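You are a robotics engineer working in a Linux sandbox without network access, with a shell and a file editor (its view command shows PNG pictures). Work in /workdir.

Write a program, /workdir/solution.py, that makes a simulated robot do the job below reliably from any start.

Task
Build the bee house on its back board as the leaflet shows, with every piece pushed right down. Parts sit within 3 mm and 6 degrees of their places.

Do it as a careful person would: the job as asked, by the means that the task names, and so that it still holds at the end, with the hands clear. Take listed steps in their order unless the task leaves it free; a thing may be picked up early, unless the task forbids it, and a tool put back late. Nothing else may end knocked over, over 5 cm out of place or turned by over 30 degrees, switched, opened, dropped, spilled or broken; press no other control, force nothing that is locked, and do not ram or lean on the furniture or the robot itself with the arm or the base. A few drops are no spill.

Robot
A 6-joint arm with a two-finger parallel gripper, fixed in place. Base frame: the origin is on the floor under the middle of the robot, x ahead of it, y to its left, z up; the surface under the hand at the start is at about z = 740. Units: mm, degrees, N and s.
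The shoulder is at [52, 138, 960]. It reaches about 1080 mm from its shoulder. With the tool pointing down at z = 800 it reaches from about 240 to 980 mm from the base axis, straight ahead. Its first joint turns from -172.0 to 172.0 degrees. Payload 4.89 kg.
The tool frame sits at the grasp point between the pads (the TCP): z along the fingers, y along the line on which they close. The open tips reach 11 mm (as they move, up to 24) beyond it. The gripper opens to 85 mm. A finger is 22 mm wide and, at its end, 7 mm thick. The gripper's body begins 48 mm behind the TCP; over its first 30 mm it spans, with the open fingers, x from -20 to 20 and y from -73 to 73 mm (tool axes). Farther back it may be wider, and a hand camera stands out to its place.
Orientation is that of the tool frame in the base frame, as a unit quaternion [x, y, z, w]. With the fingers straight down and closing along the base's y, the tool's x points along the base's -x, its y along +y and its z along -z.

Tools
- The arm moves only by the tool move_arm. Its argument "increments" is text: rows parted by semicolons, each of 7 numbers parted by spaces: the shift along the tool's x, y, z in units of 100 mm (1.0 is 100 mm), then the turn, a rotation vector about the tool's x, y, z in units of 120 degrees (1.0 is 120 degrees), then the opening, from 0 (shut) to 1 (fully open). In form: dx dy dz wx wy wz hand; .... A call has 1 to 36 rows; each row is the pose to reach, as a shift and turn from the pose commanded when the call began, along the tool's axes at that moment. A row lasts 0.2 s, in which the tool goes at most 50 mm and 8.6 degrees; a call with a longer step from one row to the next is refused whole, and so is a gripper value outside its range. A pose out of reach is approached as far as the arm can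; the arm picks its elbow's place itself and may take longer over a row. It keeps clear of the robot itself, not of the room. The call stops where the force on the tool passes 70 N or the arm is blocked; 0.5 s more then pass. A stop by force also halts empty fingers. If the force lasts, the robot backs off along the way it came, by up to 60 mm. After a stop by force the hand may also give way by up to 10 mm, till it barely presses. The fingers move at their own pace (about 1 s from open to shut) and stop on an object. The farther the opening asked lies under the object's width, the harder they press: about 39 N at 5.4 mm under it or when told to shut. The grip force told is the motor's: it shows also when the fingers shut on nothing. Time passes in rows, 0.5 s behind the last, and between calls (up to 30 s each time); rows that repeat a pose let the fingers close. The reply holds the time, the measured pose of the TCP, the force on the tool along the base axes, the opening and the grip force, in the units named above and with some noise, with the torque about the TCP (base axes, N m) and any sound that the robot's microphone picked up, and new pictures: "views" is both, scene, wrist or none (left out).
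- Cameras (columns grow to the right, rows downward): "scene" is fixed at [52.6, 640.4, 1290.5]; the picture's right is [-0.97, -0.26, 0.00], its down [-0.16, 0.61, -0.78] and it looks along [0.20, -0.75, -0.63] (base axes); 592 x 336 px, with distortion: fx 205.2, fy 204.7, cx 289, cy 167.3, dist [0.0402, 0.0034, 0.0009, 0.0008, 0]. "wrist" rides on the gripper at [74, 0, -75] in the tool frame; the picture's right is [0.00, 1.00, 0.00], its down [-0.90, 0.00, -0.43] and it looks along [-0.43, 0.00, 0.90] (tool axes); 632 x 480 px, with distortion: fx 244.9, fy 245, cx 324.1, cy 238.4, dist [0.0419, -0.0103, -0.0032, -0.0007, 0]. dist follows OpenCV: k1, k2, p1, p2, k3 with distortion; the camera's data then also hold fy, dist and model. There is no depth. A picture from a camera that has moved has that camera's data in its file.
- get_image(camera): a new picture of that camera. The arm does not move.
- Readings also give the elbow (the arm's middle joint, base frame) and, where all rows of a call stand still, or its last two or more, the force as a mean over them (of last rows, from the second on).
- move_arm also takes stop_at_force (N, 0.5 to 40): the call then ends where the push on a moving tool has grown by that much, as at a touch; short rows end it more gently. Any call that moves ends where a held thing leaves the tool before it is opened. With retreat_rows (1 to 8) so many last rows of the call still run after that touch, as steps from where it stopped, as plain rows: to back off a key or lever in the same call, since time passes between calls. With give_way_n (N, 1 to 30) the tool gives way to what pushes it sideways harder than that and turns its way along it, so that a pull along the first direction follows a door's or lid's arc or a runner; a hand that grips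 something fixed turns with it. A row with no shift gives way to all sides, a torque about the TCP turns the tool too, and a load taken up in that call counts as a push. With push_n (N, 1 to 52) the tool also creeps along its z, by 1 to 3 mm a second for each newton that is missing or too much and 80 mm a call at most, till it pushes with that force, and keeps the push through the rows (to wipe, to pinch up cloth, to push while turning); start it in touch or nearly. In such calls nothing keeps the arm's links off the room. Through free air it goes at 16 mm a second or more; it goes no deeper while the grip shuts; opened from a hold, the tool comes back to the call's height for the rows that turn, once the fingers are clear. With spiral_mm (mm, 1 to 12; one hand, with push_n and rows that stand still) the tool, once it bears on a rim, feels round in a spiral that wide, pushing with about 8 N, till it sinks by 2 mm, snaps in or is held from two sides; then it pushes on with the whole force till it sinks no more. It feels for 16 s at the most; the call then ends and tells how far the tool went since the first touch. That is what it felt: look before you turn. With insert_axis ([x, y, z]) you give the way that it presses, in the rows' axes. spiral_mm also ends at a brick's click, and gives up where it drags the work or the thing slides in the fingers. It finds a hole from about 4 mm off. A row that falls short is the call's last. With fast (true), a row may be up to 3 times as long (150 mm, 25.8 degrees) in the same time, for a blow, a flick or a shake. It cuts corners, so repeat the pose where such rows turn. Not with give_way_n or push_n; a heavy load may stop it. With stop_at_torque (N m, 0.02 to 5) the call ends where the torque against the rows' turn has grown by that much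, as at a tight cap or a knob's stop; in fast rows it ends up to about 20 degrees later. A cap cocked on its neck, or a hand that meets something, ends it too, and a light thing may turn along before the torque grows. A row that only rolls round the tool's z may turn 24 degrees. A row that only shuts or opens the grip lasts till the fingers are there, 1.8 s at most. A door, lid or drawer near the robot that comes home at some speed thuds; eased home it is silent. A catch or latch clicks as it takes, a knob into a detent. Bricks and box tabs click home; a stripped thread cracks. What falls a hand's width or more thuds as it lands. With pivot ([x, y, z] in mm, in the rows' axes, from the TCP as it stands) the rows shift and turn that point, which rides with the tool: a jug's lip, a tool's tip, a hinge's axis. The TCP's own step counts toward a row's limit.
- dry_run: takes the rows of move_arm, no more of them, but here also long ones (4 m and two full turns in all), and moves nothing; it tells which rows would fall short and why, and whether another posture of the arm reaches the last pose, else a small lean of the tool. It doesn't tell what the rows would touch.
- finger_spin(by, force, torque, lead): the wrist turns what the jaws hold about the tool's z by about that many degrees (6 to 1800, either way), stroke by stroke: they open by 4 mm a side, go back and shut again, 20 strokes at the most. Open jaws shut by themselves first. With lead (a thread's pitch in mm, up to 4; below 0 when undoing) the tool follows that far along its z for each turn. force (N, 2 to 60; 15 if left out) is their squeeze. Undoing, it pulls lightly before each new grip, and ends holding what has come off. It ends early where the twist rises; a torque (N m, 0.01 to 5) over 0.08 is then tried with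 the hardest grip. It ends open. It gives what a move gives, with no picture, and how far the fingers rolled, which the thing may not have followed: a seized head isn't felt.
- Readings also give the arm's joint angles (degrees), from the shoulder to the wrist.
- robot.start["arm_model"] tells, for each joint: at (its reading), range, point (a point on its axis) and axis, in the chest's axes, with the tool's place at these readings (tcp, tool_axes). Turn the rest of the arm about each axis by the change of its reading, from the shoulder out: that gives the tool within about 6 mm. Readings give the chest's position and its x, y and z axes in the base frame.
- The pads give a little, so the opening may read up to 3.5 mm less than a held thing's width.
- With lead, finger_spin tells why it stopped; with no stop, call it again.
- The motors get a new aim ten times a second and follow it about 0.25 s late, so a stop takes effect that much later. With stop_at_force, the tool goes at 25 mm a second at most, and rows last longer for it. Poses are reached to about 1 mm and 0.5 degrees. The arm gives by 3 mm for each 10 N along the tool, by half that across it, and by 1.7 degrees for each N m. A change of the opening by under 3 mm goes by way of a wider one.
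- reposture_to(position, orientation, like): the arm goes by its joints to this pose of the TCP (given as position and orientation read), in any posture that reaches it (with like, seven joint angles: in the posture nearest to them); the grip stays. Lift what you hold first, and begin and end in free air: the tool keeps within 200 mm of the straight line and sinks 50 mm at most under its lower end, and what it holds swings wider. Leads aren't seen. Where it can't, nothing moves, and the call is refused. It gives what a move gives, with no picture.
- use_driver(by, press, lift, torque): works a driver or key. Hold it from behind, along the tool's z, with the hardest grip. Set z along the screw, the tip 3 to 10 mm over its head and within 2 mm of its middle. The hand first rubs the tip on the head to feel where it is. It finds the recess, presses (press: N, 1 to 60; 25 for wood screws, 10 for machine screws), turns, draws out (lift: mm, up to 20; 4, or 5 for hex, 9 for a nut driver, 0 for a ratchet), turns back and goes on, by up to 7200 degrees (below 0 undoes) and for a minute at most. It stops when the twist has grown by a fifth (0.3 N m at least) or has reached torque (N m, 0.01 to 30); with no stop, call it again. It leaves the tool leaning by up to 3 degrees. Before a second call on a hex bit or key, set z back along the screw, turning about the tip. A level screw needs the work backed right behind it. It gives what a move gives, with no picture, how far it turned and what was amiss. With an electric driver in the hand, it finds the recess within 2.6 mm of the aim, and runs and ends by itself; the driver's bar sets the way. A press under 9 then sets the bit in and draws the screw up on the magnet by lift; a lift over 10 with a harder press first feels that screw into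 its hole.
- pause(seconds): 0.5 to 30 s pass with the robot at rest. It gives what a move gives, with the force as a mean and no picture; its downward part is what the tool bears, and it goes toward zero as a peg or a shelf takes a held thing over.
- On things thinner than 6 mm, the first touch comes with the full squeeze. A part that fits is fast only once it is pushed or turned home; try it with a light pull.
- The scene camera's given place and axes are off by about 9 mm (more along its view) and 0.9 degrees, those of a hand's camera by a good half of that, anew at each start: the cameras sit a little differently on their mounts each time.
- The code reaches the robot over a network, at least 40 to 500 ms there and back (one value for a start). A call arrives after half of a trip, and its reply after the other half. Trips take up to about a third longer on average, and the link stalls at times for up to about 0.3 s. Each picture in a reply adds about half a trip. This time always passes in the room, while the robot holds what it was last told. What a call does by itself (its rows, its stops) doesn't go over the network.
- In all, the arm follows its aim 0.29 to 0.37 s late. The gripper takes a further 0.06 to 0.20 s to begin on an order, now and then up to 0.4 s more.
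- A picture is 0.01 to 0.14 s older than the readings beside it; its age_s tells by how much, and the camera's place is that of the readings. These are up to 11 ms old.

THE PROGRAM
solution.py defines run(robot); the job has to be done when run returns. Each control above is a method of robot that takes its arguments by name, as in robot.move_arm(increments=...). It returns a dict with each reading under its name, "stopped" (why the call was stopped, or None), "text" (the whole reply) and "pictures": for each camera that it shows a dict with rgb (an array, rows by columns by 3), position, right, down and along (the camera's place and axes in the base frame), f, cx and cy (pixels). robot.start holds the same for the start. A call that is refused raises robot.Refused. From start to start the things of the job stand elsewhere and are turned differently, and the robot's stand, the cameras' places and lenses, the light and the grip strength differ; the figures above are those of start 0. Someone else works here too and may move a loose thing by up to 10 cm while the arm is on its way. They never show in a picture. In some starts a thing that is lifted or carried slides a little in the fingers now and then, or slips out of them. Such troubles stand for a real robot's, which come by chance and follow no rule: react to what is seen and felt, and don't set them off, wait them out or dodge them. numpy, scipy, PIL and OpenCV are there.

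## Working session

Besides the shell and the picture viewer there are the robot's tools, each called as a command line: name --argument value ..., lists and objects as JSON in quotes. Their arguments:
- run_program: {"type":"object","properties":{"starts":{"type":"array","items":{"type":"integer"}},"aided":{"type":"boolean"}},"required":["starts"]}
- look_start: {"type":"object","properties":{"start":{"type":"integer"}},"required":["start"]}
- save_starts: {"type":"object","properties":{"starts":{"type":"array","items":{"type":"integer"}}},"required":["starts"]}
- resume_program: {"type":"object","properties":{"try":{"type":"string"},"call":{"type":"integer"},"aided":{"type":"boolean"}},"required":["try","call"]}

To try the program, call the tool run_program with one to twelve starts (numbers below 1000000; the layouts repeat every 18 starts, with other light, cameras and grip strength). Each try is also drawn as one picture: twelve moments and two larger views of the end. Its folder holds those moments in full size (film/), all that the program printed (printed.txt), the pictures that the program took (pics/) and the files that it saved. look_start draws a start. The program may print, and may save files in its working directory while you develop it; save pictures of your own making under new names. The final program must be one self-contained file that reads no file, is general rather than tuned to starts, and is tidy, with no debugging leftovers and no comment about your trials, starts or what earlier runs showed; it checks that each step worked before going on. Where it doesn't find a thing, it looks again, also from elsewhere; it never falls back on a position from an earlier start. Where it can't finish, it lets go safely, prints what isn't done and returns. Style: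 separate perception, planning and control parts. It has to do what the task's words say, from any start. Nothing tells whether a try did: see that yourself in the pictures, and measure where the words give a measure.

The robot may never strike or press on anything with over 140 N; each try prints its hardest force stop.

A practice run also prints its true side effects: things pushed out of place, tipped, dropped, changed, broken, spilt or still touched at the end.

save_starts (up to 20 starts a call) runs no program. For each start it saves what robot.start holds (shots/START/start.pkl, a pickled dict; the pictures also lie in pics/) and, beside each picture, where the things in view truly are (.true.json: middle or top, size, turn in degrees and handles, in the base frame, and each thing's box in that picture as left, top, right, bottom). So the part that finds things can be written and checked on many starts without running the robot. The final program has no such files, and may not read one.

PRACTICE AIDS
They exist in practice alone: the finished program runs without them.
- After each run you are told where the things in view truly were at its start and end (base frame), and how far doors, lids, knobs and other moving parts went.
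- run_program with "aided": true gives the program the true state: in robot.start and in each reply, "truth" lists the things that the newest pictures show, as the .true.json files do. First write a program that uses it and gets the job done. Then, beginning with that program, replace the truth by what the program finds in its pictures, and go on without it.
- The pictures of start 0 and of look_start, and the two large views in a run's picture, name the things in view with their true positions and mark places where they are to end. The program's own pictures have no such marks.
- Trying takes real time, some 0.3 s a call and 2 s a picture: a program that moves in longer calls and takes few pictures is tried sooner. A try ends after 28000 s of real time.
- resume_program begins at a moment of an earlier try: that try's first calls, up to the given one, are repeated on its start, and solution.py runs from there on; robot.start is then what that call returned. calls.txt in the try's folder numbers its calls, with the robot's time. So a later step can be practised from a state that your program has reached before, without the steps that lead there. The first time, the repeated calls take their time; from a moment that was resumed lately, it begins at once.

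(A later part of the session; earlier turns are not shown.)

run_program --starts '[70,71,72,73,74,75,76,77]' --aided true

```text
start 70: the program ran to its end; ended at 1390 s after 369 calls; force stops 0; side effects: none; picture: runs/014_start70/film.png
truly, at the start (base frame, mm): bee house back board middle [649.0, 192.0, 760.0], turned -84.0 degrees; floor board middle [663.0, 315.0, 767.0], turned 7.0 degrees; side board middle [506.0, 344.0, 767.0], turned 10.0 degrees; roof board middle [621.0, 442.0, 767.0], turned -3.0 degrees; shelf board middle [617.0, 489.0, 767.0], turned 4.0 degrees; side board middle [481.0, 520.0, 767.0], turned -21.0 degrees; roof board middle [738.0, 558.0, 767.0], turned -26.0 degrees; ridge post middle [734.0, 431.0, 767.0], turned -77.0 degrees; nesting block middle [537.0, 2.0, 754.0], turned -95.0 degrees; bamboo tube middle [573.0, -95.0, 764.0], turned 117.0 degrees; bamboo tube middle [747.0, 60.0, 764.0], turned -33.0 degrees; bamboo tube middle [456.0, 13.0, 764.0], turned 33.0 degrees; bamboo tube middle [659.0, -208.0, 764.0], turned -127.0 degrees; bamboo tube middle [718.0, -135.0, 764.0], turned 139.0 degrees; bamboo tube middle [514.0, -244.0, 764.0], turned -78.0 degrees; bamboo tube middle [491.0, 94.0, 764.0], turned 15.0 degrees
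truly, at the end (base frame, mm): bee house back board middle [651.0, 192.0, 760.0], turned -86.0 degrees; floor board middle [544.0, 185.0, 785.0], turned -86.0 degrees; side board middle [612.0, 120.0, 786.0], turned 4.0 degrees; roof board middle [699.0, 247.0, 785.0], turned -41.0 degrees; shelf board middle [623.0, 190.0, 785.0], turned 94.0 degrees; side board middle [602.0, 259.0, 785.0], turned 3.0 degrees; roof board middle [706.0, 143.0, 786.0], turned 49.0 degrees; ridge post middle [754.0, 199.0, 785.0], turned -131.0 degrees; nesting block middle [583.0, 188.0, 772.0], turned -87.0 degrees; bamboo tube middle [573.0, 146.0, 789.0], turned -80.0 degrees; bamboo tube middle [595.0, 217.0, 788.0], turned 3.0 degrees; bamboo tube middle [571.0, 201.0, 788.0], turned 100.0 degrees; bamboo tube middle [597.0, 161.0, 789.0], turned -173.0 degrees; bamboo tube middle [596.0, 189.0, 788.0], turned 78.0 degrees; bamboo tube middle [569.0, 229.0, 788.0], turned -40.0 degrees; bamboo tube middle [571.0, 174.0, 788.0], turned 67.0 degrees
bamboo tube 2: the bamboo tube slipped out
bamboo tube 5: the bamboo tube slipped out
bamboo tube 7: the bamboo tube slipped out
left log: the drilled log slipped out
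left log: the drilled log slipped out
The bee house is built.
calls 369

start 71: the program ran to its end; ended at 1176 s after 334 calls; force stops 0; side effects: none; picture: runs/014_start71/film.png
truly, at the start (base frame, mm): bee house back board middle [696.0, 306.0, 760.0], turned -101.0 degrees; floor board middle [768.0, 443.0, 767.0], turned 1.0 degrees; side board middle [607.0, 476.0, 767.0], turned -21.0 degrees; roof board middle [656.0, 541.0, 767.0], turned 6.0 degrees; shelf board middle [715.0, 587.0, 767.0], turned -1.0 degrees; side board middle [849.0, 578.0, 767.0], turned 16.0 degrees; roof board middle [810.0, 737.0, 767.0], turned -43.0 degrees; ridge post middle [954.0, 447.0, 767.0], turned 45.0 degrees; nesting block middle [669.0, 116.0, 754.0], turned -87.0 degrees; bamboo tube middle [806.0, 123.0, 768.0], turned -91.0 degrees; bamboo tube middle [905.0, 140.0, 764.0], turned 5.0 degrees; bamboo tube middle [822.0, -63.0, 764.0], turned -158.0 degrees; bamboo tube middle [568.0, -64.0, 764.0], turned -88.0 degrees; bamboo tube middle [896.0, 198.0, 764.0], turned 75.0 degrees; bamboo tube middle [776.0, -159.0, 764.0], turned -76.0 degrees; bamboo tube middle [849.0, -119.0, 764.0], turned -173.0 degrees
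truly, at the end (base frame, mm): bee house back board middle [697.0, 308.0, 760.0], turned -102.0 degrees; floor board middle [592.0, 329.0, 785.0], turned 78.0 degrees; side board middle [668.0, 385.0, 785.0], turned -12.0 degrees; roof board middle [758.0, 348.0, 785.0], turned -57.0 degrees; shelf board middle [669.0, 313.0, 785.0], turned -102.0 degrees; side board middle [639.0, 248.0, 786.0], turned -11.0 degrees; roof board middle [737.0, 246.0, 786.0], turned 33.0 degrees; ridge post middle [798.0, 286.0, 785.0], turned 34.0 degrees; nesting block middle [631.0, 321.0, 772.0], turned -102.0 degrees; bamboo tube middle [637.0, 291.0, 789.0], turned -156.0 degrees; bamboo tube middle [616.0, 311.0, 788.0], turned 49.0 degrees; bamboo tube middle [610.0, 283.0, 789.0], turned -101.0 degrees; bamboo tube middle [650.0, 346.0, 788.0], turned -90.0 degrees; bamboo tube middle [643.0, 319.0, 788.0], turned 3.0 degrees; bamboo tube middle [622.0, 338.0, 788.0], turned -24.0 degrees; bamboo tube middle [628.0, 365.0, 788.0], turned -166.0 degrees
nesting block: the bamboo tube is not where it was
nesting block: the nesting block slipped out
bamboo tube 5: the bamboo tube slipped out
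left log: the drilled log slipped out
left log: the drilled log slipped out
pine cone: the pine cone slipped out
The bee house is built.
calls 334

start 72: the program ran to its end; ended at 1247 s after 412 calls; force stops 0; side effects: none; picture: runs/014_start72/film.png
truly, at the start (base frame, mm): bee house back board middle [721.0, 172.0, 760.0], turned -95.0 degrees; floor board middle [765.0, 294.0, 767.0], turned 177.0 degrees; side board middle [658.0, 368.0, 767.0], turned 3.0 degrees; roof board middle [840.0, 369.0, 767.0], turned -2.0 degrees; shelf board middle [715.0, 419.0, 767.0], turned 6.0 degrees; side board middle [701.0, 471.0, 767.0], turned 3.0 degrees; roof board middle [841.0, 574.0, 767.0], turned -111.0 degrees; ridge post middle [979.0, 393.0, 767.0], turned 152.0 degrees; nesting block middle [651.0, -7.0, 754.0], turned -82.0 degrees; bamboo tube middle [619.0, -102.0, 764.0], turned -85.0 degrees; bamboo tube middle [532.0, -13.0, 764.0], turned -142.0 degrees; bamboo tube middle [615.0, -168.0, 764.0], turned 7.0 degrees; bamboo tube middle [843.0, -7.0, 764.0], turned 101.0 degrees; bamboo tube middle [497.0, 178.0, 764.0], turned 131.0 degrees; bamboo tube middle [553.0, 25.0, 764.0], turned -164.0 degrees; bamboo tube middle [680.0, -115.0, 764.0], turned 32.0 degrees
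truly, at the end (base frame, mm): bee house back board middle [720.0, 172.0, 760.0], turned -96.0 degrees; floor board middle [614.0, 183.0, 785.0], turned -96.0 degrees; side board middle [684.0, 246.0, 785.0], turned -7.0 degrees; roof board middle [777.0, 218.0, 785.0], turned -51.0 degrees; shelf board middle [693.0, 175.0, 785.0], turned 84.0 degrees; side board middle [669.0, 107.0, 786.0], turned -7.0 degrees; roof board middle [742.0, 180.0, 821.0], turned -145.0 degrees; ridge post middle [823.0, 160.0, 785.0], turned -141.0 degrees; nesting block middle [654.0, 179.0, 772.0], turned -96.0 degrees; bamboo tube middle [669.0, 205.0, 788.0], turned -81.0 degrees; bamboo tube middle [637.0, 138.0, 789.0], turned -125.0 degrees; bamboo tube middle [640.0, 167.0, 788.0], turned 63.0 degrees; bamboo tube middle [646.0, 222.0, 788.0], turned 105.0 degrees; bamboo tube middle [666.0, 178.0, 788.0], turned 65.0 degrees; bamboo tube middle [643.0, 194.0, 788.0], turned -137.0 degrees; bamboo tube middle [663.0, 150.0, 789.0], turned -47.0 degrees
bamboo tube 2: the bamboo tube slipped out
bamboo tube 4: the bamboo tube slipped out
left log: the drilled log slipped out
ridge post: the ridge post slipped out
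left roof: the roof board slipped out
right roof: the roof board slipped out
right roof: the roof board slipped out
right roof: the arm was stopped on its way
right roof: the arm was stopped on its way
right roof: the arm was stopped on its way
right roof: the arm was stopped on its way
right roof: the arm was stopped on its way
right roof: the arm was stopped on its way
right roof: the arm was stopped on its way
right roof: the arm was stopped on its way
right roof: the arm was stopped on its way
right roof: the arm was stopped on its way
Not done: right roof.
calls 412

start 73: the program ran to its end; ended at 1306 s after 374 calls; force stops 0; side effects: none; picture: runs/014_start73/film.png
truly, at the start (base frame, mm): bee house back board middle [794.0, 222.0, 760.0], turned -86.0 degrees; floor board middle [745.0, 349.0, 767.0], turned 1.0 degrees; side board middle [755.0, 383.0, 767.0], turned 0.0 degrees; roof board middle [751.0, 419.0, 767.0], turned 3.0 degrees; shelf board middle [833.0, 475.0, 767.0], turned 0.0 degrees; side board middle [763.0, 527.0, 767.0], turned 14.0 degrees; roof board middle [601.0, 484.0, 767.0], turned -158.0 degrees; ridge post middle [769.0, 615.0, 767.0], turned -22.0 degrees; nesting block middle [617.0, -5.0, 754.0], turned 42.0 degrees; bamboo tube middle [576.0, 236.0, 764.0], turned -87.0 degrees; bamboo tube middle [906.0, -63.0, 764.0], turned 74.0 degrees; bamboo tube middle [906.0, 96.0, 764.0], turned 133.0 degrees; bamboo tube middle [905.0, 4.0, 764.0], turned 147.0 degrees; bamboo tube middle [614.0, -197.0, 764.0], turned 63.0 degrees; bamboo tube middle [952.0, 266.0, 764.0], turned 24.0 degrees; bamboo tube middle [599.0, 163.0, 764.0], turned -10.0 degrees
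truly, at the end (base frame, mm): bee house back board middle [798.0, 221.0, 760.0], turned -85.0 degrees; floor board middle [692.0, 212.0, 785.0], turned 95.0 degrees; side board middle [761.0, 148.0, 786.0], turned -175.0 degrees; roof board middle [845.0, 277.0, 785.0], turned -40.0 degrees; shelf board middle [771.0, 218.0, 785.0], turned -85.0 degrees; side board middle [749.0, 288.0, 785.0], turned 4.0 degrees; roof board middle [854.0, 174.0, 786.0], turned -130.0 degrees; ridge post middle [902.0, 230.0, 785.0], turned -130.0 degrees; nesting block middle [731.0, 216.0, 772.0], turned -86.0 degrees; bamboo tube middle [721.0, 173.0, 789.0], turned 132.0 degrees; bamboo tube middle [742.0, 244.0, 788.0], turned 86.0 degrees; bamboo tube middle [744.0, 217.0, 788.0], turned 70.0 degrees; bamboo tube middle [720.0, 201.0, 788.0], turned -146.0 degrees; bamboo tube middle [716.0, 257.0, 788.0], turned 100.0 degrees; bamboo tube middle [746.0, 188.0, 789.0], turned -23.0 degrees; bamboo tube middle [718.0, 229.0, 788.0], turned 57.0 degrees
nesting block: the hand did not get hold of the nesting block
bamboo tube 1: the bamboo tube slipped out
bamboo tube 5: the bamboo tube slipped out
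bamboo tube 5: the bamboo tube slipped out
right log: the drilled log slipped out
left roof: the roof board slipped out
The bee house is built.
calls 374

start 74: the program ran to its end; ended at 1427 s after 442 calls; force stops 0; side effects: none; picture: runs/014_start74/film.png
truly, at the start (base frame, mm): bee house back board middle [796.0, 299.0, 760.0], turned -93.0 degrees; floor board middle [737.0, 415.0, 767.0], turned 0.0 degrees; side board middle [768.0, 475.0, 767.0], turned -7.0 degrees; roof board middle [756.0, 533.0, 767.0], turned 6.0 degrees; shelf board middle [763.0, 579.0, 767.0], turned 3.0 degrees; side board middle [739.0, 656.0, 767.0], turned -6.0 degrees; roof board middle [619.0, 623.0, 767.0], turned -110.0 degrees; ridge post middle [968.0, 388.0, 767.0], turned -5.0 degrees; nesting block middle [681.0, 87.0, 754.0], turned -92.0 degrees; bamboo tube middle [821.0, -70.0, 764.0], turned -157.0 degrees; bamboo tube middle [524.0, 223.0, 764.0], turned -174.0 degrees; bamboo tube middle [873.0, -58.0, 764.0], turned 152.0 degrees; bamboo tube middle [716.0, -175.0, 764.0], turned 122.0 degrees; bamboo tube middle [897.0, 465.0, 764.0], turned -59.0 degrees; bamboo tube middle [597.0, 314.0, 764.0], turned -129.0 degrees; bamboo tube middle [638.0, -59.0, 764.0], turned -58.0 degrees
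truly, at the end (base frame, mm): bee house back board middle [796.0, 295.0, 760.0], turned -95.0 degrees; floor board middle [690.0, 304.0, 785.0], turned -95.0 degrees; side board middle [758.0, 369.0, 785.0], turned -5.0 degrees; roof board middle [852.0, 342.0, 785.0], turned -49.0 degrees; shelf board middle [769.0, 297.0, 785.0], turned 85.0 degrees; side board middle [747.0, 229.0, 786.0], turned -5.0 degrees; roof board middle [843.0, 239.0, 786.0], turned -140.0 degrees; ridge post middle [900.0, 287.0, 785.0], turned 41.0 degrees; nesting block middle [729.0, 300.0, 772.0], turned -95.0 degrees; bamboo tube middle [744.0, 328.0, 788.0], turned -150.0 degrees; bamboo tube middle [717.0, 316.0, 788.0], turned -108.0 degrees; bamboo tube middle [716.0, 288.0, 788.0], turned -151.0 degrees; bamboo tube middle [739.0, 272.0, 789.0], turned 11.0 degrees; bamboo tube middle [713.0, 260.0, 789.0], turned 17.0 degrees; bamboo tube middle [741.0, 300.0, 788.0], turned 177.0 degrees; bamboo tube middle [720.0, 344.0, 788.0], turned -45.0 degrees
nesting block: the nesting block slipped out
bamboo tube 1: the bamboo tube slipped out
bamboo tube 3: the bamboo tube slipped out
bamboo tube 4: the bamboo tube slipped out
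left log: the drilled log slipped out
left log: the drilled log slipped out
right log: something is in the way on the table
right log: the drilled log slipped out
right side: the side board slipped out
ridge post: the ridge post slipped out
The bee house is built.
calls 442

start 75: the program ran to its end; ended at 1330 s after 324 calls; force stops 0; side effects: none; picture: runs/014_start75/film.png
truly, at the start (base frame, mm): bee house back board middle [600.0, 285.0, 760.0], turned -90.0 degrees; floor board middle [652.0, 434.0, 767.0], turned -4.0 degrees; side board middle [577.0, 512.0, 767.0], turned -165.0 degrees; roof board middle [478.0, 430.0, 767.0], turned 21.0 degrees; shelf board middle [710.0, 524.0, 767.0], turned -3.0 degrees; side board middle [671.0, 607.0, 767.0], turned 27.0 degrees; roof board middle [697.0, 703.0, 767.0], turned 38.0 degrees; ridge post middle [798.0, 415.0, 767.0], turned -28.0 degrees; nesting block middle [535.0, 112.0, 754.0], turned -85.0 degrees; bamboo tube middle [777.0, -72.0, 764.0], turned 32.0 degrees; bamboo tube middle [393.0, 296.0, 764.0], turned -173.0 degrees; bamboo tube middle [435.0, 343.0, 764.0], turned 48.0 degrees; bamboo tube middle [421.0, -145.0, 764.0], turned 90.0 degrees; bamboo tube middle [779.0, 344.0, 764.0], turned -81.0 degrees; bamboo tube middle [744.0, 39.0, 764.0], turned -83.0 degrees; bamboo tube middle [564.0, 15.0, 764.0], turned -115.0 degrees
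truly, at the end (base frame, mm): bee house back board middle [600.0, 288.0, 760.0], turned -91.0 degrees; floor board middle [652.0, 434.0, 767.0], turned -4.0 degrees; side board middle [577.0, 512.0, 767.0], turned -165.0 degrees; roof board middle [478.0, 430.0, 767.0], turned 21.0 degrees; shelf board middle [710.0, 524.0, 767.0], turned -3.0 degrees; side board middle [671.0, 607.0, 767.0], turned 27.0 degrees; roof board middle [697.0, 703.0, 767.0], turned 38.0 degrees; ridge post middle [798.0, 415.0, 767.0], turned -28.0 degrees; nesting block middle [532.0, 289.0, 772.0], turned -91.0 degrees; bamboo tube middle [545.0, 289.0, 789.0], turned -34.0 degrees; bamboo tube middle [545.0, 261.0, 789.0], turned 119.0 degrees; bamboo tube middle [520.0, 275.0, 789.0], turned 102.0 degrees; bamboo tube middle [519.0, 247.0, 789.0], turned 151.0 degrees; bamboo tube middle [521.0, 331.0, 789.0], turned -73.0 degrees; bamboo tube middle [521.0, 303.0, 789.0], turned -14.0 degrees; bamboo tube middle [546.0, 317.0, 789.0], turned -105.0 degrees
left log: the drilled log slipped out
pine cone: the pine cone slipped out
Not done: pine cone, shelf, floor, left side, right side, ridge post, left roof, right roof.
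calls 324

start 76: the program ran to its end; ended at 1071 s after 296 calls; force stops 0; side effects: none; picture: runs/014_start76/film.png
truly, at the start (base frame, mm): bee house back board middle [590.0, 326.0, 760.0], turned -91.0 degrees; floor board middle [801.0, 417.0, 767.0], turned 20.0 degrees; side board middle [546.0, 469.0, 767.0], turned 2.0 degrees; roof board middle [512.0, 526.0, 767.0], turned -4.0 degrees; shelf board middle [659.0, 544.0, 767.0], turned 5.0 degrees; side board middle [622.0, 620.0, 767.0], turned -14.0 degrees; roof board middle [669.0, 705.0, 767.0], turned 8.0 degrees; ridge post middle [848.0, 621.0, 767.0], turned -68.0 degrees; nesting block middle [379.0, 181.0, 754.0], turned -131.0 degrees; bamboo tube middle [629.0, 455.0, 764.0], turned 69.0 degrees; bamboo tube middle [770.0, 122.0, 764.0], turned -44.0 degrees; bamboo tube middle [748.0, 13.0, 764.0], turned -101.0 degrees; bamboo tube middle [737.0, 298.0, 764.0], turned -176.0 degrees; bamboo tube middle [496.0, -18.0, 764.0], turned 111.0 degrees; bamboo tube middle [574.0, -113.0, 764.0], turned -13.0 degrees; bamboo tube middle [572.0, 214.0, 764.0], turned -148.0 degrees
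truly, at the end (base frame, mm): bee house back board middle [591.0, 326.0, 760.0], turned -91.0 degrees; floor board middle [484.0, 328.0, 785.0], turned 89.0 degrees; side board middle [548.0, 397.0, 785.0], turned -1.0 degrees; roof board middle [643.0, 378.0, 785.0], turned -46.0 degrees; shelf board middle [563.0, 326.0, 785.0], turned 89.0 degrees; side board middle [546.0, 257.0, 786.0], turned -1.0 degrees; roof board middle [641.0, 274.0, 786.0], turned -136.0 degrees; ridge post middle [695.0, 324.0, 785.0], turned -136.0 degrees; nesting block middle [524.0, 327.0, 772.0], turned -91.0 degrees; bamboo tube middle [536.0, 299.0, 789.0], turned 10.0 degrees; bamboo tube middle [511.0, 370.0, 788.0], turned -39.0 degrees; bamboo tube middle [537.0, 356.0, 788.0], turned -88.0 degrees; bamboo tube middle [511.0, 285.0, 789.0], turned -122.0 degrees; bamboo tube middle [511.0, 314.0, 788.0], turned -179.0 degrees; bamboo tube middle [536.0, 327.0, 788.0], turned -77.0 degrees; bamboo tube middle [511.0, 342.0, 788.0], turned -79.0 degrees
nesting block: the nesting block slipped out
nesting block: the nesting block slipped out
nesting block: the nesting block slipped out
nesting block: the nesting block slipped out
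left log: the drilled log slipped out
The bee house is built.
calls 296

start 77: the program ran to its end; ended at 712 s after 226 calls; force stops 0; side effects: none; picture: runs/014_start77/film.png
truly, at the start (base frame, mm): bee house back board middle [621.0, 317.0, 760.0], turned -86.0 degrees; floor board middle [621.0, 435.0, 767.0], turned -6.0 degrees; side board middle [682.0, 483.0, 767.0], turned 3.0 degrees; roof board middle [529.0, 546.0, 767.0], turned -1.0 degrees; shelf board middle [609.0, 583.0, 767.0], turned 3.0 degrees; side board middle [676.0, 629.0, 767.0], turned -13.0 degrees; roof board middle [608.0, 687.0, 767.0], turned -3.0 degrees; ridge post middle [452.0, 449.0, 767.0], turned 45.0 degrees; nesting block middle [451.0, 132.0, 754.0], turned 155.0 degrees; bamboo tube middle [456.0, 262.0, 764.0], turned -81.0 degrees; bamboo tube middle [483.0, -43.0, 764.0], turned 172.0 degrees; bamboo tube middle [744.0, 142.0, 764.0], turned -155.0 degrees; bamboo tube middle [336.0, 6.0, 764.0], turned -37.0 degrees; bamboo tube middle [633.0, -74.0, 764.0], turned 106.0 degrees; bamboo tube middle [431.0, -149.0, 764.0], turned 120.0 degrees; bamboo tube middle [595.0, -40.0, 764.0], turned -10.0 degrees
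truly, at the end (base frame, mm): bee house back board middle [621.0, 316.0, 760.0], turned -86.0 degrees; floor board middle [621.0, 435.0, 767.0], turned -6.0 degrees; side board middle [682.0, 483.0, 767.0], turned 3.0 degrees; roof board middle [529.0, 546.0, 767.0], turned -1.0 degrees; shelf board middle [609.0, 583.0, 767.0], turned 3.0 degrees; side board middle [676.0, 629.0, 767.0], turned -13.0 degrees; roof board middle [608.0, 687.0, 767.0], turned -3.0 degrees; ridge post middle [452.0, 449.0, 767.0], turned 45.0 degrees; nesting block middle [553.0, 312.0, 772.0], turned -87.0 degrees; bamboo tube middle [543.0, 269.0, 789.0], turned -15.0 degrees; bamboo tube middle [567.0, 284.0, 789.0], turned 110.0 degrees; bamboo tube middle [539.0, 353.0, 789.0], turned -141.0 degrees; bamboo tube middle [542.0, 297.0, 789.0], turned 29.0 degrees; bamboo tube middle [566.0, 313.0, 789.0], turned 51.0 degrees; bamboo tube middle [541.0, 325.0, 789.0], turned 171.0 degrees; bamboo tube middle [565.0, 340.0, 789.0], turned 1.0 degrees
nesting block: the nesting block slipped out
bamboo tube 4: the bamboo tube slipped out
left log: the drilled log slipped out
left log: the arm was stopped on its way
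left log: the arm was stopped on its way
left log: the arm was stopped on its way
left log: the arm was stopped on its way
left log: the arm was stopped on its way
left log: the arm was stopped on its way
left log: the arm was stopped on its way
left log: the arm was stopped on its way
left log: the arm was stopped on its way
left log: the arm was stopped on its way
left log: the arm was stopped on its way
Not done: left log, right log, pine cone, shelf, floor, left side, right side, ridge post, left roof, right roof.
calls 226
```

```bash
cd /workdir; ls runs | tail -12; cat dev/tv.sh; wc -l src/*.py; tail -30 runs/014_start72/printed.txt
```

```text
013_start66
013_start67
013_start68
013_start69
014_start70
014_start71
014_start72
014_start73
014_start74
014_start75
014_start76
014_start77
#!/bin/bash
# tv.sh RUN FROMCALL TOCALL : notes and stops only
awk -v a=$2 -v b=$3 '/^[0-9]/{n=$1; if(n>=a&&n<=b&&($0~/stopped|push_n|heard/)) print substr($0,1,150); next} n>=a&&n<=b{ if($0!~/# (hold|place|took|house q 0\.[56]|inspect .* True)/) print n substr($0,4,210)}' /workdir/runs/$1*/trace.txt
   127 src/00_head.py
   297 src/10_kit.py
   248 src/20_vision.py
   345 src/30_find.py
   216 src/35_scene.py
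   338 src/40_plan.py
    81 src/50_arm.py
   369 src/60_job.py
  2021 total
bamboo tube 2: the bamboo tube slipped out
bamboo tube 4: the bamboo tube slipped out
left log: the drilled log slipped out
ridge post: the ridge post slipped out
left roof: the roof board slipped out
right roof: the roof board slipped out
right roof: the roof board slipped out
right roof: the arm was stopped on its way
right roof: the arm was stopped on its way
right roof: the arm was stopped on its way
right roof: the arm was stopped on its way
right roof: the arm was stopped on its way
right roof: the arm was stopped on its way
right roof: the arm was stopped on its way
right roof: the arm was stopped on its way
right roof: the arm was stopped on its way
right roof: the arm was stopped on its way
Not done: right roof.
calls 412
```

```bash
cd /workdir; cat src/50_arm.py
```

```text
# ======================================================================================
# Control
# ======================================================================================

class Arm:
    """Moves the tool through poses of the base frame, and keeps the newest readings."""

    MOST_ROWS = 36

    def __init__(self, robot):
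        self.robot, self.mount = robot, Mount()
        self.read(robot.start)
        self.aim, self.opening = self.tool, FULL_GAP        # what the robot was last told
        self.path = [self.tool]                             # the poses of the last call

    def read(self, reply):
        self.reply, self.gap = reply, reply["finger_gap"]
        self.tool = pose(Rotation.from_quat(reply["orientation"]).as_matrix(), reply["position"])

    def view(self):
        """The picture that came with the last move."""
        return View(self.reply, self.tool, self.mount)

    def look(self):
        """A new picture."""
        self.follow([self.aim], look=True)
        return self.view()

    def just_before(self):
        """Where the tool was a second ago."""
        now = np.argmin([np.linalg.norm((frame - self.tool)[:3, 3]) for frame in self.path])
        return self.path[max(now - 4, 0)]

    def sync(self):
        """Takes the measured pose for the commanded one, so that the next move makes up for the difference."""
        self.aim = self.tool

    def follow(self, poses, look=False, **options):
        """Goes through the poses, and tells whether it came to the last one."""
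        poses = list(poses) + poses[-1:] * look
        for first in range(0, len(poses), self.MOST_ROWS):
            part = poses[first:first + self.MOST_ROWS]
            self.path, steps = [self.aim] + part, [inverse(self.aim) @ frame for frame in part]
            rows = [(*step[:3, 3] / 100, *rotation_vector(step[:3, :3]) / 120, self.opening / FULL_GAP)
                    for step in steps]
            text = "; ".join(" ".join(f"{value:.5f}" for value in row) for row in rows)
            try:
                self.read(self.robot.move_arm(increments=text, views="wrist" if look else "none", **options))
            except self.robot.Refused:
                return False
            cut_short = bool(self.reply["stopped"]) or "out of reach" in self.reply["text"]
            self.aim = self.tool if cut_short or "push_n" in options else part[-1]
            if cut_short:
                return False
        return True

    def feel(self, goals, force=6.0):
        """Goes slowly through the goals, and tells whether it got there without a touch."""
        poses = [self.aim]
        for goal in goals:
            poses += line(poses[-1], goal, 4.5, swing=2)
        return self.follow(poses[1:], stop_at_force=force)

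    def feel_through(self, *stages):
        """Feels through sets of goals; with each it makes up for its error in the one before."""
        for goals in stages:
            if goals is not stages[0]:
                self.sync()
            if not self.feel(goals):
                return False
        return True

    def push_down(self, poses, force, **options):
        """Goes through the poses while pushing downward."""
        self.follow(poses, push_n=force, insert_axis=(self.aim[:3, :3].T @ -UP).round(4).tolist(), **options)

    def set_opening(self, opening):
        self.opening = float(np.clip(opening, 0, FULL_GAP))
        self.follow([self.aim])
```

```bash
cd /workdir; cat src/60_job.py
```

```text
# ======================================================================================
# The job
# ======================================================================================

PUSH = 9.0          # the force with which pieces are pushed down
SEATED = 1.8        # a piece that is felt no higher than this over its place is right down
MOST_EFFORTS = 24   # for each step


class Setback(Exception):
    """Things are not as they were thought to be around a place, which has to be looked at."""

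    def __init__(self, what, place):
        super().__init__(what)
        self.place = place


class Builder:
    """Carries out the leaflet's steps."""

    def __init__(self, robot):
        self.arm, self.scene = Arm(robot), Scene()
        self.held, self.hold, self.width = None, None, None     # the piece in hand, its pose there, its width
        self.searches, self.hunts, self.last_trouble = 0, 0, None

    # Moving and looking

    @property
    def load(self):
        """Points of the held piece in the tool's frame."""
        return Body(self.held.shape, self.hold).hull() if self.held else np.zeros((0, 3))

    @property
    def in_hand(self):
        return [self.held] if self.held else []

    def track_load(self):
        """Follows the held piece, and notices when it has left the hand."""
        if self.held:
            self.held.frame = self.arm.tool @ self.hold
            if self.arm.gap < min(self.width - 6, 0.7 * self.width) or "left the tool" in self.arm.reply["text"]:
                piece, self.held = Body(self.held.shape, self.arm.just_before() @ self.hold), None
                self.arm.set_opening(self.arm.gap + 10)
                self.arm.follow(line(self.arm.aim, shifted(self.arm.aim, 70 * UP), 16))
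                raise Setback(f"the {piece.shape.name} slipped out", piece.middle)

    def check_hold(self):
        """Measures how the held piece lies in the fingers; returns the view that came with the last move."""
        self.track_load()
        view = self.arm.view()
        hold = measure_hold(view, self.held.shape, self.hold) if self.held else None
        if hold is not None:
            self.hold, self.held.frame = hold, view.tool @ hold
        return view

    def travel(self, goal, opening=None):
        """Goes to a pose over the things on the table, and returns the view from there."""
        arm = self.arm
        if opening is not None and not self.held:
            if raised(arm.aim, self.load, self.scene.ceiling)[2, 3] > arm.aim[2, 3] + 10:
                self.rise()
            arm.opening = opening
        if not arm.follow(route(arm.aim, goal, self.load, self.scene, 32 if self.held else 46), look=True):
            self.track_load()
            raise Setback("the arm was stopped on its way", arm.tool[:3, 3])
        return self.check_hold()

    def rise(self, opening=None):
        """Goes straight up till hand and load are over everything, after setting the opening if one is given."""
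        arm = self.arm
        arm.opening = arm.opening if opening is None else opening
        top = raised(arm.aim, self.load, self.scene.ceiling)
        near = shifted(arm.aim, min(top[2, 3] - arm.aim[2, 3], 24) * UP)
        arm.follow([arm.aim] + line(arm.aim, near, 8) + line(near, top, 16), look=True)
        return self.check_hold()

    def views_of_places(self, places, distance=270):
        """Views of places on the table, each given as x, y and the tool's yaw and pitch."""
        tools = [viewpoint(np.array([x, y, self.scene.table + 25]), distance, self.scene, self.load, *turns)
                 for x, y, *turns in places]
        return [self.travel(tool, FULL_GAP) for tool in tools if tool is not None]

    def views_from_all_round(self, body, distance):
        turns = ((0, 20), (80, 0), (130, 5), (0, -12), (-60, 5), (-120, 0))
        return self.views_of_places([(*body.middle[:2], *each) for each in turns], distance)

    def survey(self):
        """Looks over the table, calibrates the camera and finds the kit."""
        scene, views = Scene(), []
        for x, pitch, way in ((430, -8, -1), (590, 0, 1), (750, 0, -1)):
            for y in range(-500, 701, 200)[::way]:
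                tool = tool_pose((x, y, NOMINAL_TABLE + 260), lean=(0, -pitch, 0))
                while not reachable(tool):
                    tool = shifted(tool, (-10, 0, 0))
                views.append(self.travel(tool))
        calibrate_on_fingers(views)
        if not scene.find_back_board(views):
            raise Setback("the back board is not found", None)
        views += self.views_from_all_round(scene.back, 260)
        if not scene.calibrate(views):
            raise Setback("the back board is not seen clearly", None)
        scene.find_all(views)
        self.scene = scene

    def search(self, place=None):
        """Brings the scene up to date around a place, or else all over the table."""
        if place is None:
            rows = [[(x, y) for y in range(-550, 751, 185)] for x in (400, 580, 760, 940)]
            places = [each for count, row in enumerate(rows) for each in row[::-1 if count % 2 else 1]]
            patch = Patch(*WORKPLACE)
        else:
            self.searches += 1
            spokes = ring(90 + 30 * (self.searches % 2), 18, *place[:2])
            places, patch = spokes[self.searches % 3::3], Patch.around(place, 230)
        views = self.views_of_places(places)
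        self.scene.update(views, patch, self.held)
        self.scene.find_strays(views, patch, self.held, thorough=place is not None)

    def hunt(self):
        """Looks for missing pieces, each time somewhere else."""
        places = [None, *self.scene.hiding_places()]
        places.insert(2, self.last_trouble)
        self.hunts += 1
        self.search(places[(self.hunts - 1) % len(places)])

    # Taking and putting

    def approach(self, piece, aim, opening):
        """Goes over a pose in a piece's frame, and makes sure that the piece and its neighbours are still there."""
        scene, tool = self.scene, piece.frame @ aim
        view = self.travel(raised(shifted(tool, -70 * tool[:3, 2]), self.load, scene.ceiling), opening)
        if not scene.shows([view], piece, least=0.52 if piece.shape in ROUND + (RIDGE,) else GOOD_MATCH):
            raise Setback(f"the {piece.shape.name} is not where it was", piece.middle)
        for other in scene.loose:
            if other is not piece and np.linalg.norm(other.middle - piece.middle) < 200 and scene.gone([view], other):
                raise Setback(f"the {other.shape.name} is not where it was", other.middle)
        if np.linalg.norm(scene.back.middle - piece.middle) < 220 and scene.follow_house([view]) is False:
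            raise Setback("the house is not where it was", scene.back.middle)
        return piece.frame @ aim

    def take(self, plan):
        """Picks a piece up."""
        arm, scene, piece, grasp = self.arm, self.scene, plan.piece, plan.grasp
        tool = self.approach(piece, grasp.take, plan.gap)
        closing = (piece.frame @ grasp.hold)[:3, 1]
        near, nearer = (shifted(tool, away * unit(UP - closing[2] * closing)) for away in (30, 16))
        above = raised(near, self.load, scene.ceiling - 20)
        if lean_of(tool) > 5:
            arm.follow(line(arm.aim, above, 15))
        scene.loose.remove(piece)
        arrived = arm.feel_through([above, near, nearer], [tool])
        if arrived:
            arm.set_opening(0)
        if not arrived or abs(arm.gap - grasp.width + 1) > 4.5:
            arm.set_opening(plan.gap)
            scene.bad_takes.append(tool)
            raise Setback(f"the hand did not get hold of the {piece.shape.name}", piece.middle)
        miss = (inverse(tool) @ arm.tool)[:3, 3]
        self.held, self.hold, self.width = piece, shifted(inverse(grasp.hold), -miss * (1, 0, 1)), arm.gap
        self.hunts = 0

    def drag(self, plan):
        """Pulls a piece over the table, with the shut fingers on its top."""
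        arm = self.arm
        tool = self.approach(plan.piece, plan.touch, FULL_GAP)
        arm.set_opening(0)
        if not arm.feel([raised(tool, self.load, self.scene.ceiling - 20), shifted(tool, -10 * UP)], 3):
            arm.push_down([arm.aim] * 3 + line(arm.aim, shifted(arm.aim, plan.shift), 4), PUSH)
        self.rise()
        self.search(plan.piece.middle + plan.shift / 2)

    def check_house(self, view, step):
        """Measures where the house is, and the part of it that takes the step's piece."""
        scene = self.scene
        if scene.follow_house([view], self.in_hand) is False:
            raise Setback("the house is not where it was", scene.back.middle)
        scene.shows([view], scene.carrier(step), self.in_hand, least=0.6, evidence=60)

    def let_go(self, opening):
        """Opens the fingers and rises; returns the view from above."""
        self.held = None
        return self.rise(opening)

    def line_up(self, step):
        """Brings the held piece over its place; returns the release there, or None if there is none."""
        scene = self.scene
        for _ in range(3):
            release = Destination.in_house(step, self.held, scene, 45).release(inverse(self.hold), self.width)
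            if not release:
                return None
            twin, put = inverse(scene.place(step)) @ release.goal, release.goal @ inverse(self.hold)
            self.check_house(self.travel(raised(put, self.load, scene.ceiling)), step)
            goal = scene.place(step) @ twin
            change = inverse(put) @ goal @ inverse(self.hold)
            if np.linalg.norm(change[:3, 3]) < 6 and np.linalg.norm(rotation_vector(change[:3, :3])) < 4:
                return release._replace(goal=goal)
        return None

    def lower(self, step, release):
        """Lowers the held piece onto its pegs or into its hole.

        Returns how high over its place it stops, or None if it has not gone on or in.
        """
        arm, put = self.arm, release.goal @ inverse(self.hold)
        aside = self.scene.carrier(step).frame[:3, :3] @ step.aside
        entry, engaged = shifted(put, step.entry * UP), put[2, 3] + max(0.45 * step.entry, release.short + 1.5)
        over = self.scene.table + HOUSE_HEIGHT - Body(step.shape, release.goal).hull()[:, 2].min() - step.entry
        if arm.feel_through([shifted(entry, aside + (over + rise) * UP) for rise in (20, 8)],
                            [shifted(entry, aside + rise * UP) for rise in (over + 3, 14)],
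                            [shifted(entry, rise * UP) for rise in (9, 3)]):
            arm.sync()
            arm.feel([shifted(entry, UP), shifted(put, (release.short or -5) * UP)], PUSH)
        self.track_load()
        if arm.tool[2, 3] > entry[2, 3] + 12:
            self.rise()
            raise Setback("something is in the way in the house", self.scene.back.middle)
        if arm.tool[2, 3] > engaged:
            self.check_house(arm.look(), step)
            arm.push_down([arm.aim] * 3, PUSH, spiral_mm=4)
            self.track_load()
        return arm.tool[2, 3] - put[2, 3] if arm.tool[2, 3] < engaged else None

    def fit_held(self, step):
        """Puts the held piece into the house, or else back on the table."""
        for _ in range(2):
            release = self.line_up(step)
            height = self.lower(step, release) if release else None
            if height is not None:
                self.held.frame = release.goal
                self.scene.fitted[step.name] = self.held
                in_place = self.scene.looks_right([self.let_go(release.gap)], step)
                if not in_place or not -2.5 < height < SEATED and self.press(step) > SEATED:
                    self.inspect()
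                return
        self.put_aside()

    def press(self, step):
        """Pushes a fitted piece down with the shut fingers; returns how high it is then felt to stand."""
        arm, scene = self.arm, self.scene
        place = scene.place(step)
        top = apply(place, step.shape.height * UP) + finger_tip(0) * UP
        tool = min((tool_pose(top, yaw_of(place) + yaw) for yaw in (0, 180)), key=awkwardness)
        self.travel(raised(tool, self.load, scene.ceiling + step.entry - 20), 0)
        arm.set_opening(0)
        arm.feel([shifted(tool, -5 * UP)], PUSH)
        height = arm.tool[2, 3] - tool[2, 3]
        self.rise()
        return height

    def set_down(self, release):
        """Puts the held piece on the table."""
        arm, scene = self.arm, self.scene
        self.travel(raised(release.goal @ inverse(self.hold), self.load, scene.ceiling))
        put = release.goal @ inverse(self.hold)
        arm.feel([raised(put, self.load, scene.ceiling - 15), shifted(put, -20 * UP)], 4)
        self.track_load()
        if arm.tool[2, 3] - put[2, 3] > 11:
            self.rise()
            scene.bad_spots.append(release.goal[:2, 3])
            raise Setback("something is in the way on the table", release.goal[:3, 3])
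        self.held.frame = shifted(release.goal, (arm.tool - put)[:3, 3] * (1, 1, 0))
        scene.loose.append(self.held)
        self.let_go(release.gap)

    def put_aside(self):
        """Puts the held piece on the table, as nearly standing as the grip allows."""
        for turns, spot in itertools.product(range(3), free_spots(self.held, self.scene)):
            destination = Destination.on_table(spot, self.held, self.scene, turns)
            release = destination.release(inverse(self.hold), self.width)
            if release:
                return self.set_down(release)
        self.put_anyhow()

    def put_anyhow(self):
        """Lowers the held piece at a free spot, just as it lies in the fingers, and lets it go when it touches."""
        arm, scene = self.arm, self.scene
        spot = free_spots(self.held, scene)[0]
        self.travel(raised(shifted(arm.aim, spot - self.held.middle), self.load, scene.ceiling))
        arm.feel([shifted(arm.aim, (scene.table - scene.ceiling - 20) * UP)], 4)
        self.let_go(self.width + 20)
        raise Setback("a piece was put down anyhow", spot)

    # The steps

    def advance(self, step):
        """Does the next thing that the step needs."""
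        scene = self.scene
        in_the_way = [body for body in scene.loose if scene.in_the_way(body, step)]
        pieces = in_the_way or [body for body in scene.loose if body.shape is step.shape]
        if scene.missing(self.held) and (self.hunts < 3 or not (pieces or self.held)):
            return self.hunt()
        if self.held:
            return self.fit_held(step) if self.held.shape is step.shape and not in_the_way else self.put_aside()
        plan = cheapest(plan_fitting(piece, step, scene) for piece in pieces if piece.shape is step.shape)
        if plan:
            self.take(plan)
            return self.fit_held(step)
        plan = plan_rearranging(pieces, scene)
        if plan:
            self.take(plan)
            return self.set_down(plan.release)
        plan = cheapest(plan_drag(piece, scene) for piece in pieces)
        return self.drag(plan) if plan else self.search(pieces[0].middle)

    def inspect(self):
        """Looks at the house from all round, pushes down what stands high and gives up what sits wrongly.

        Tells whether all was in order.
        """
        scene, in_order = self.scene, True
        views = self.views_from_all_round(scene.back, 230)
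        if not scene.follow_house(views):
            raise Setback("the house is not where it was", scene.back.middle)
        steps = [step for step in STEPS if step.name in scene.fitted]
        for step in [step for step in steps if step is steps[-1] or step.shape not in BUILT_IN]:
            if not scene.find_fitted(views, step):
                del scene.fitted[step.name]
                raise Setback(f"the {step.name} is not in its place", scene.back.middle)
            error = scene.error(step)
            if error.aside > 3.5 or error.high > step.entry - 4 or step is steps[-1] and error.spin > 5:
                scene.loose.append(scene.fitted.pop(step.name))
                in_order = False
            elif error.high > SEATED and self.press(step) > SEATED:
                in_order = False
        return in_order

    def build(self):
        """Builds the house; tells whether it was seen to be complete."""
        efforts, doubtful = collections.Counter(), None
        while True:
            step = next((step for step in STEPS if step.name not in self.scene.fitted), None)
            name = "survey" if not self.scene.back else step.name if step else "inspection"
            efforts[name] += 1
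            if efforts[name] > MOST_EFFORTS:
                return False
            try:
                place, doubtful = doubtful, None
                if not self.scene.back:
                    self.survey()
                elif place is not None:
                    self.search(place)
                elif step:
                    self.advance(step)
                elif self.inspect():
                    return True
            except Setback as setback:
                print(f"{name}: {setback}")
                doubtful = self.last_trouble = setback.place

    def withdraw(self):
        """Puts down what is still held, and takes the hand well clear."""
        for _ in range(4):
            try:
                if self.held:
                    self.put_aside()
                self.travel(tool_pose((430, 100, self.scene.table + 260)), FULL_GAP)
                return
            except Setback as setback:
                print(f"withdrawing: {setback}")


def run(robot):
    builder = Builder(robot)
    complete = builder.build()
    builder.withdraw()
    left = [step.name for step in STEPS if step.name not in builder.scene.fitted]
    print("The bee house is built." if complete else f"Not done: {', '.join(left) or 'the last check'}.")
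```

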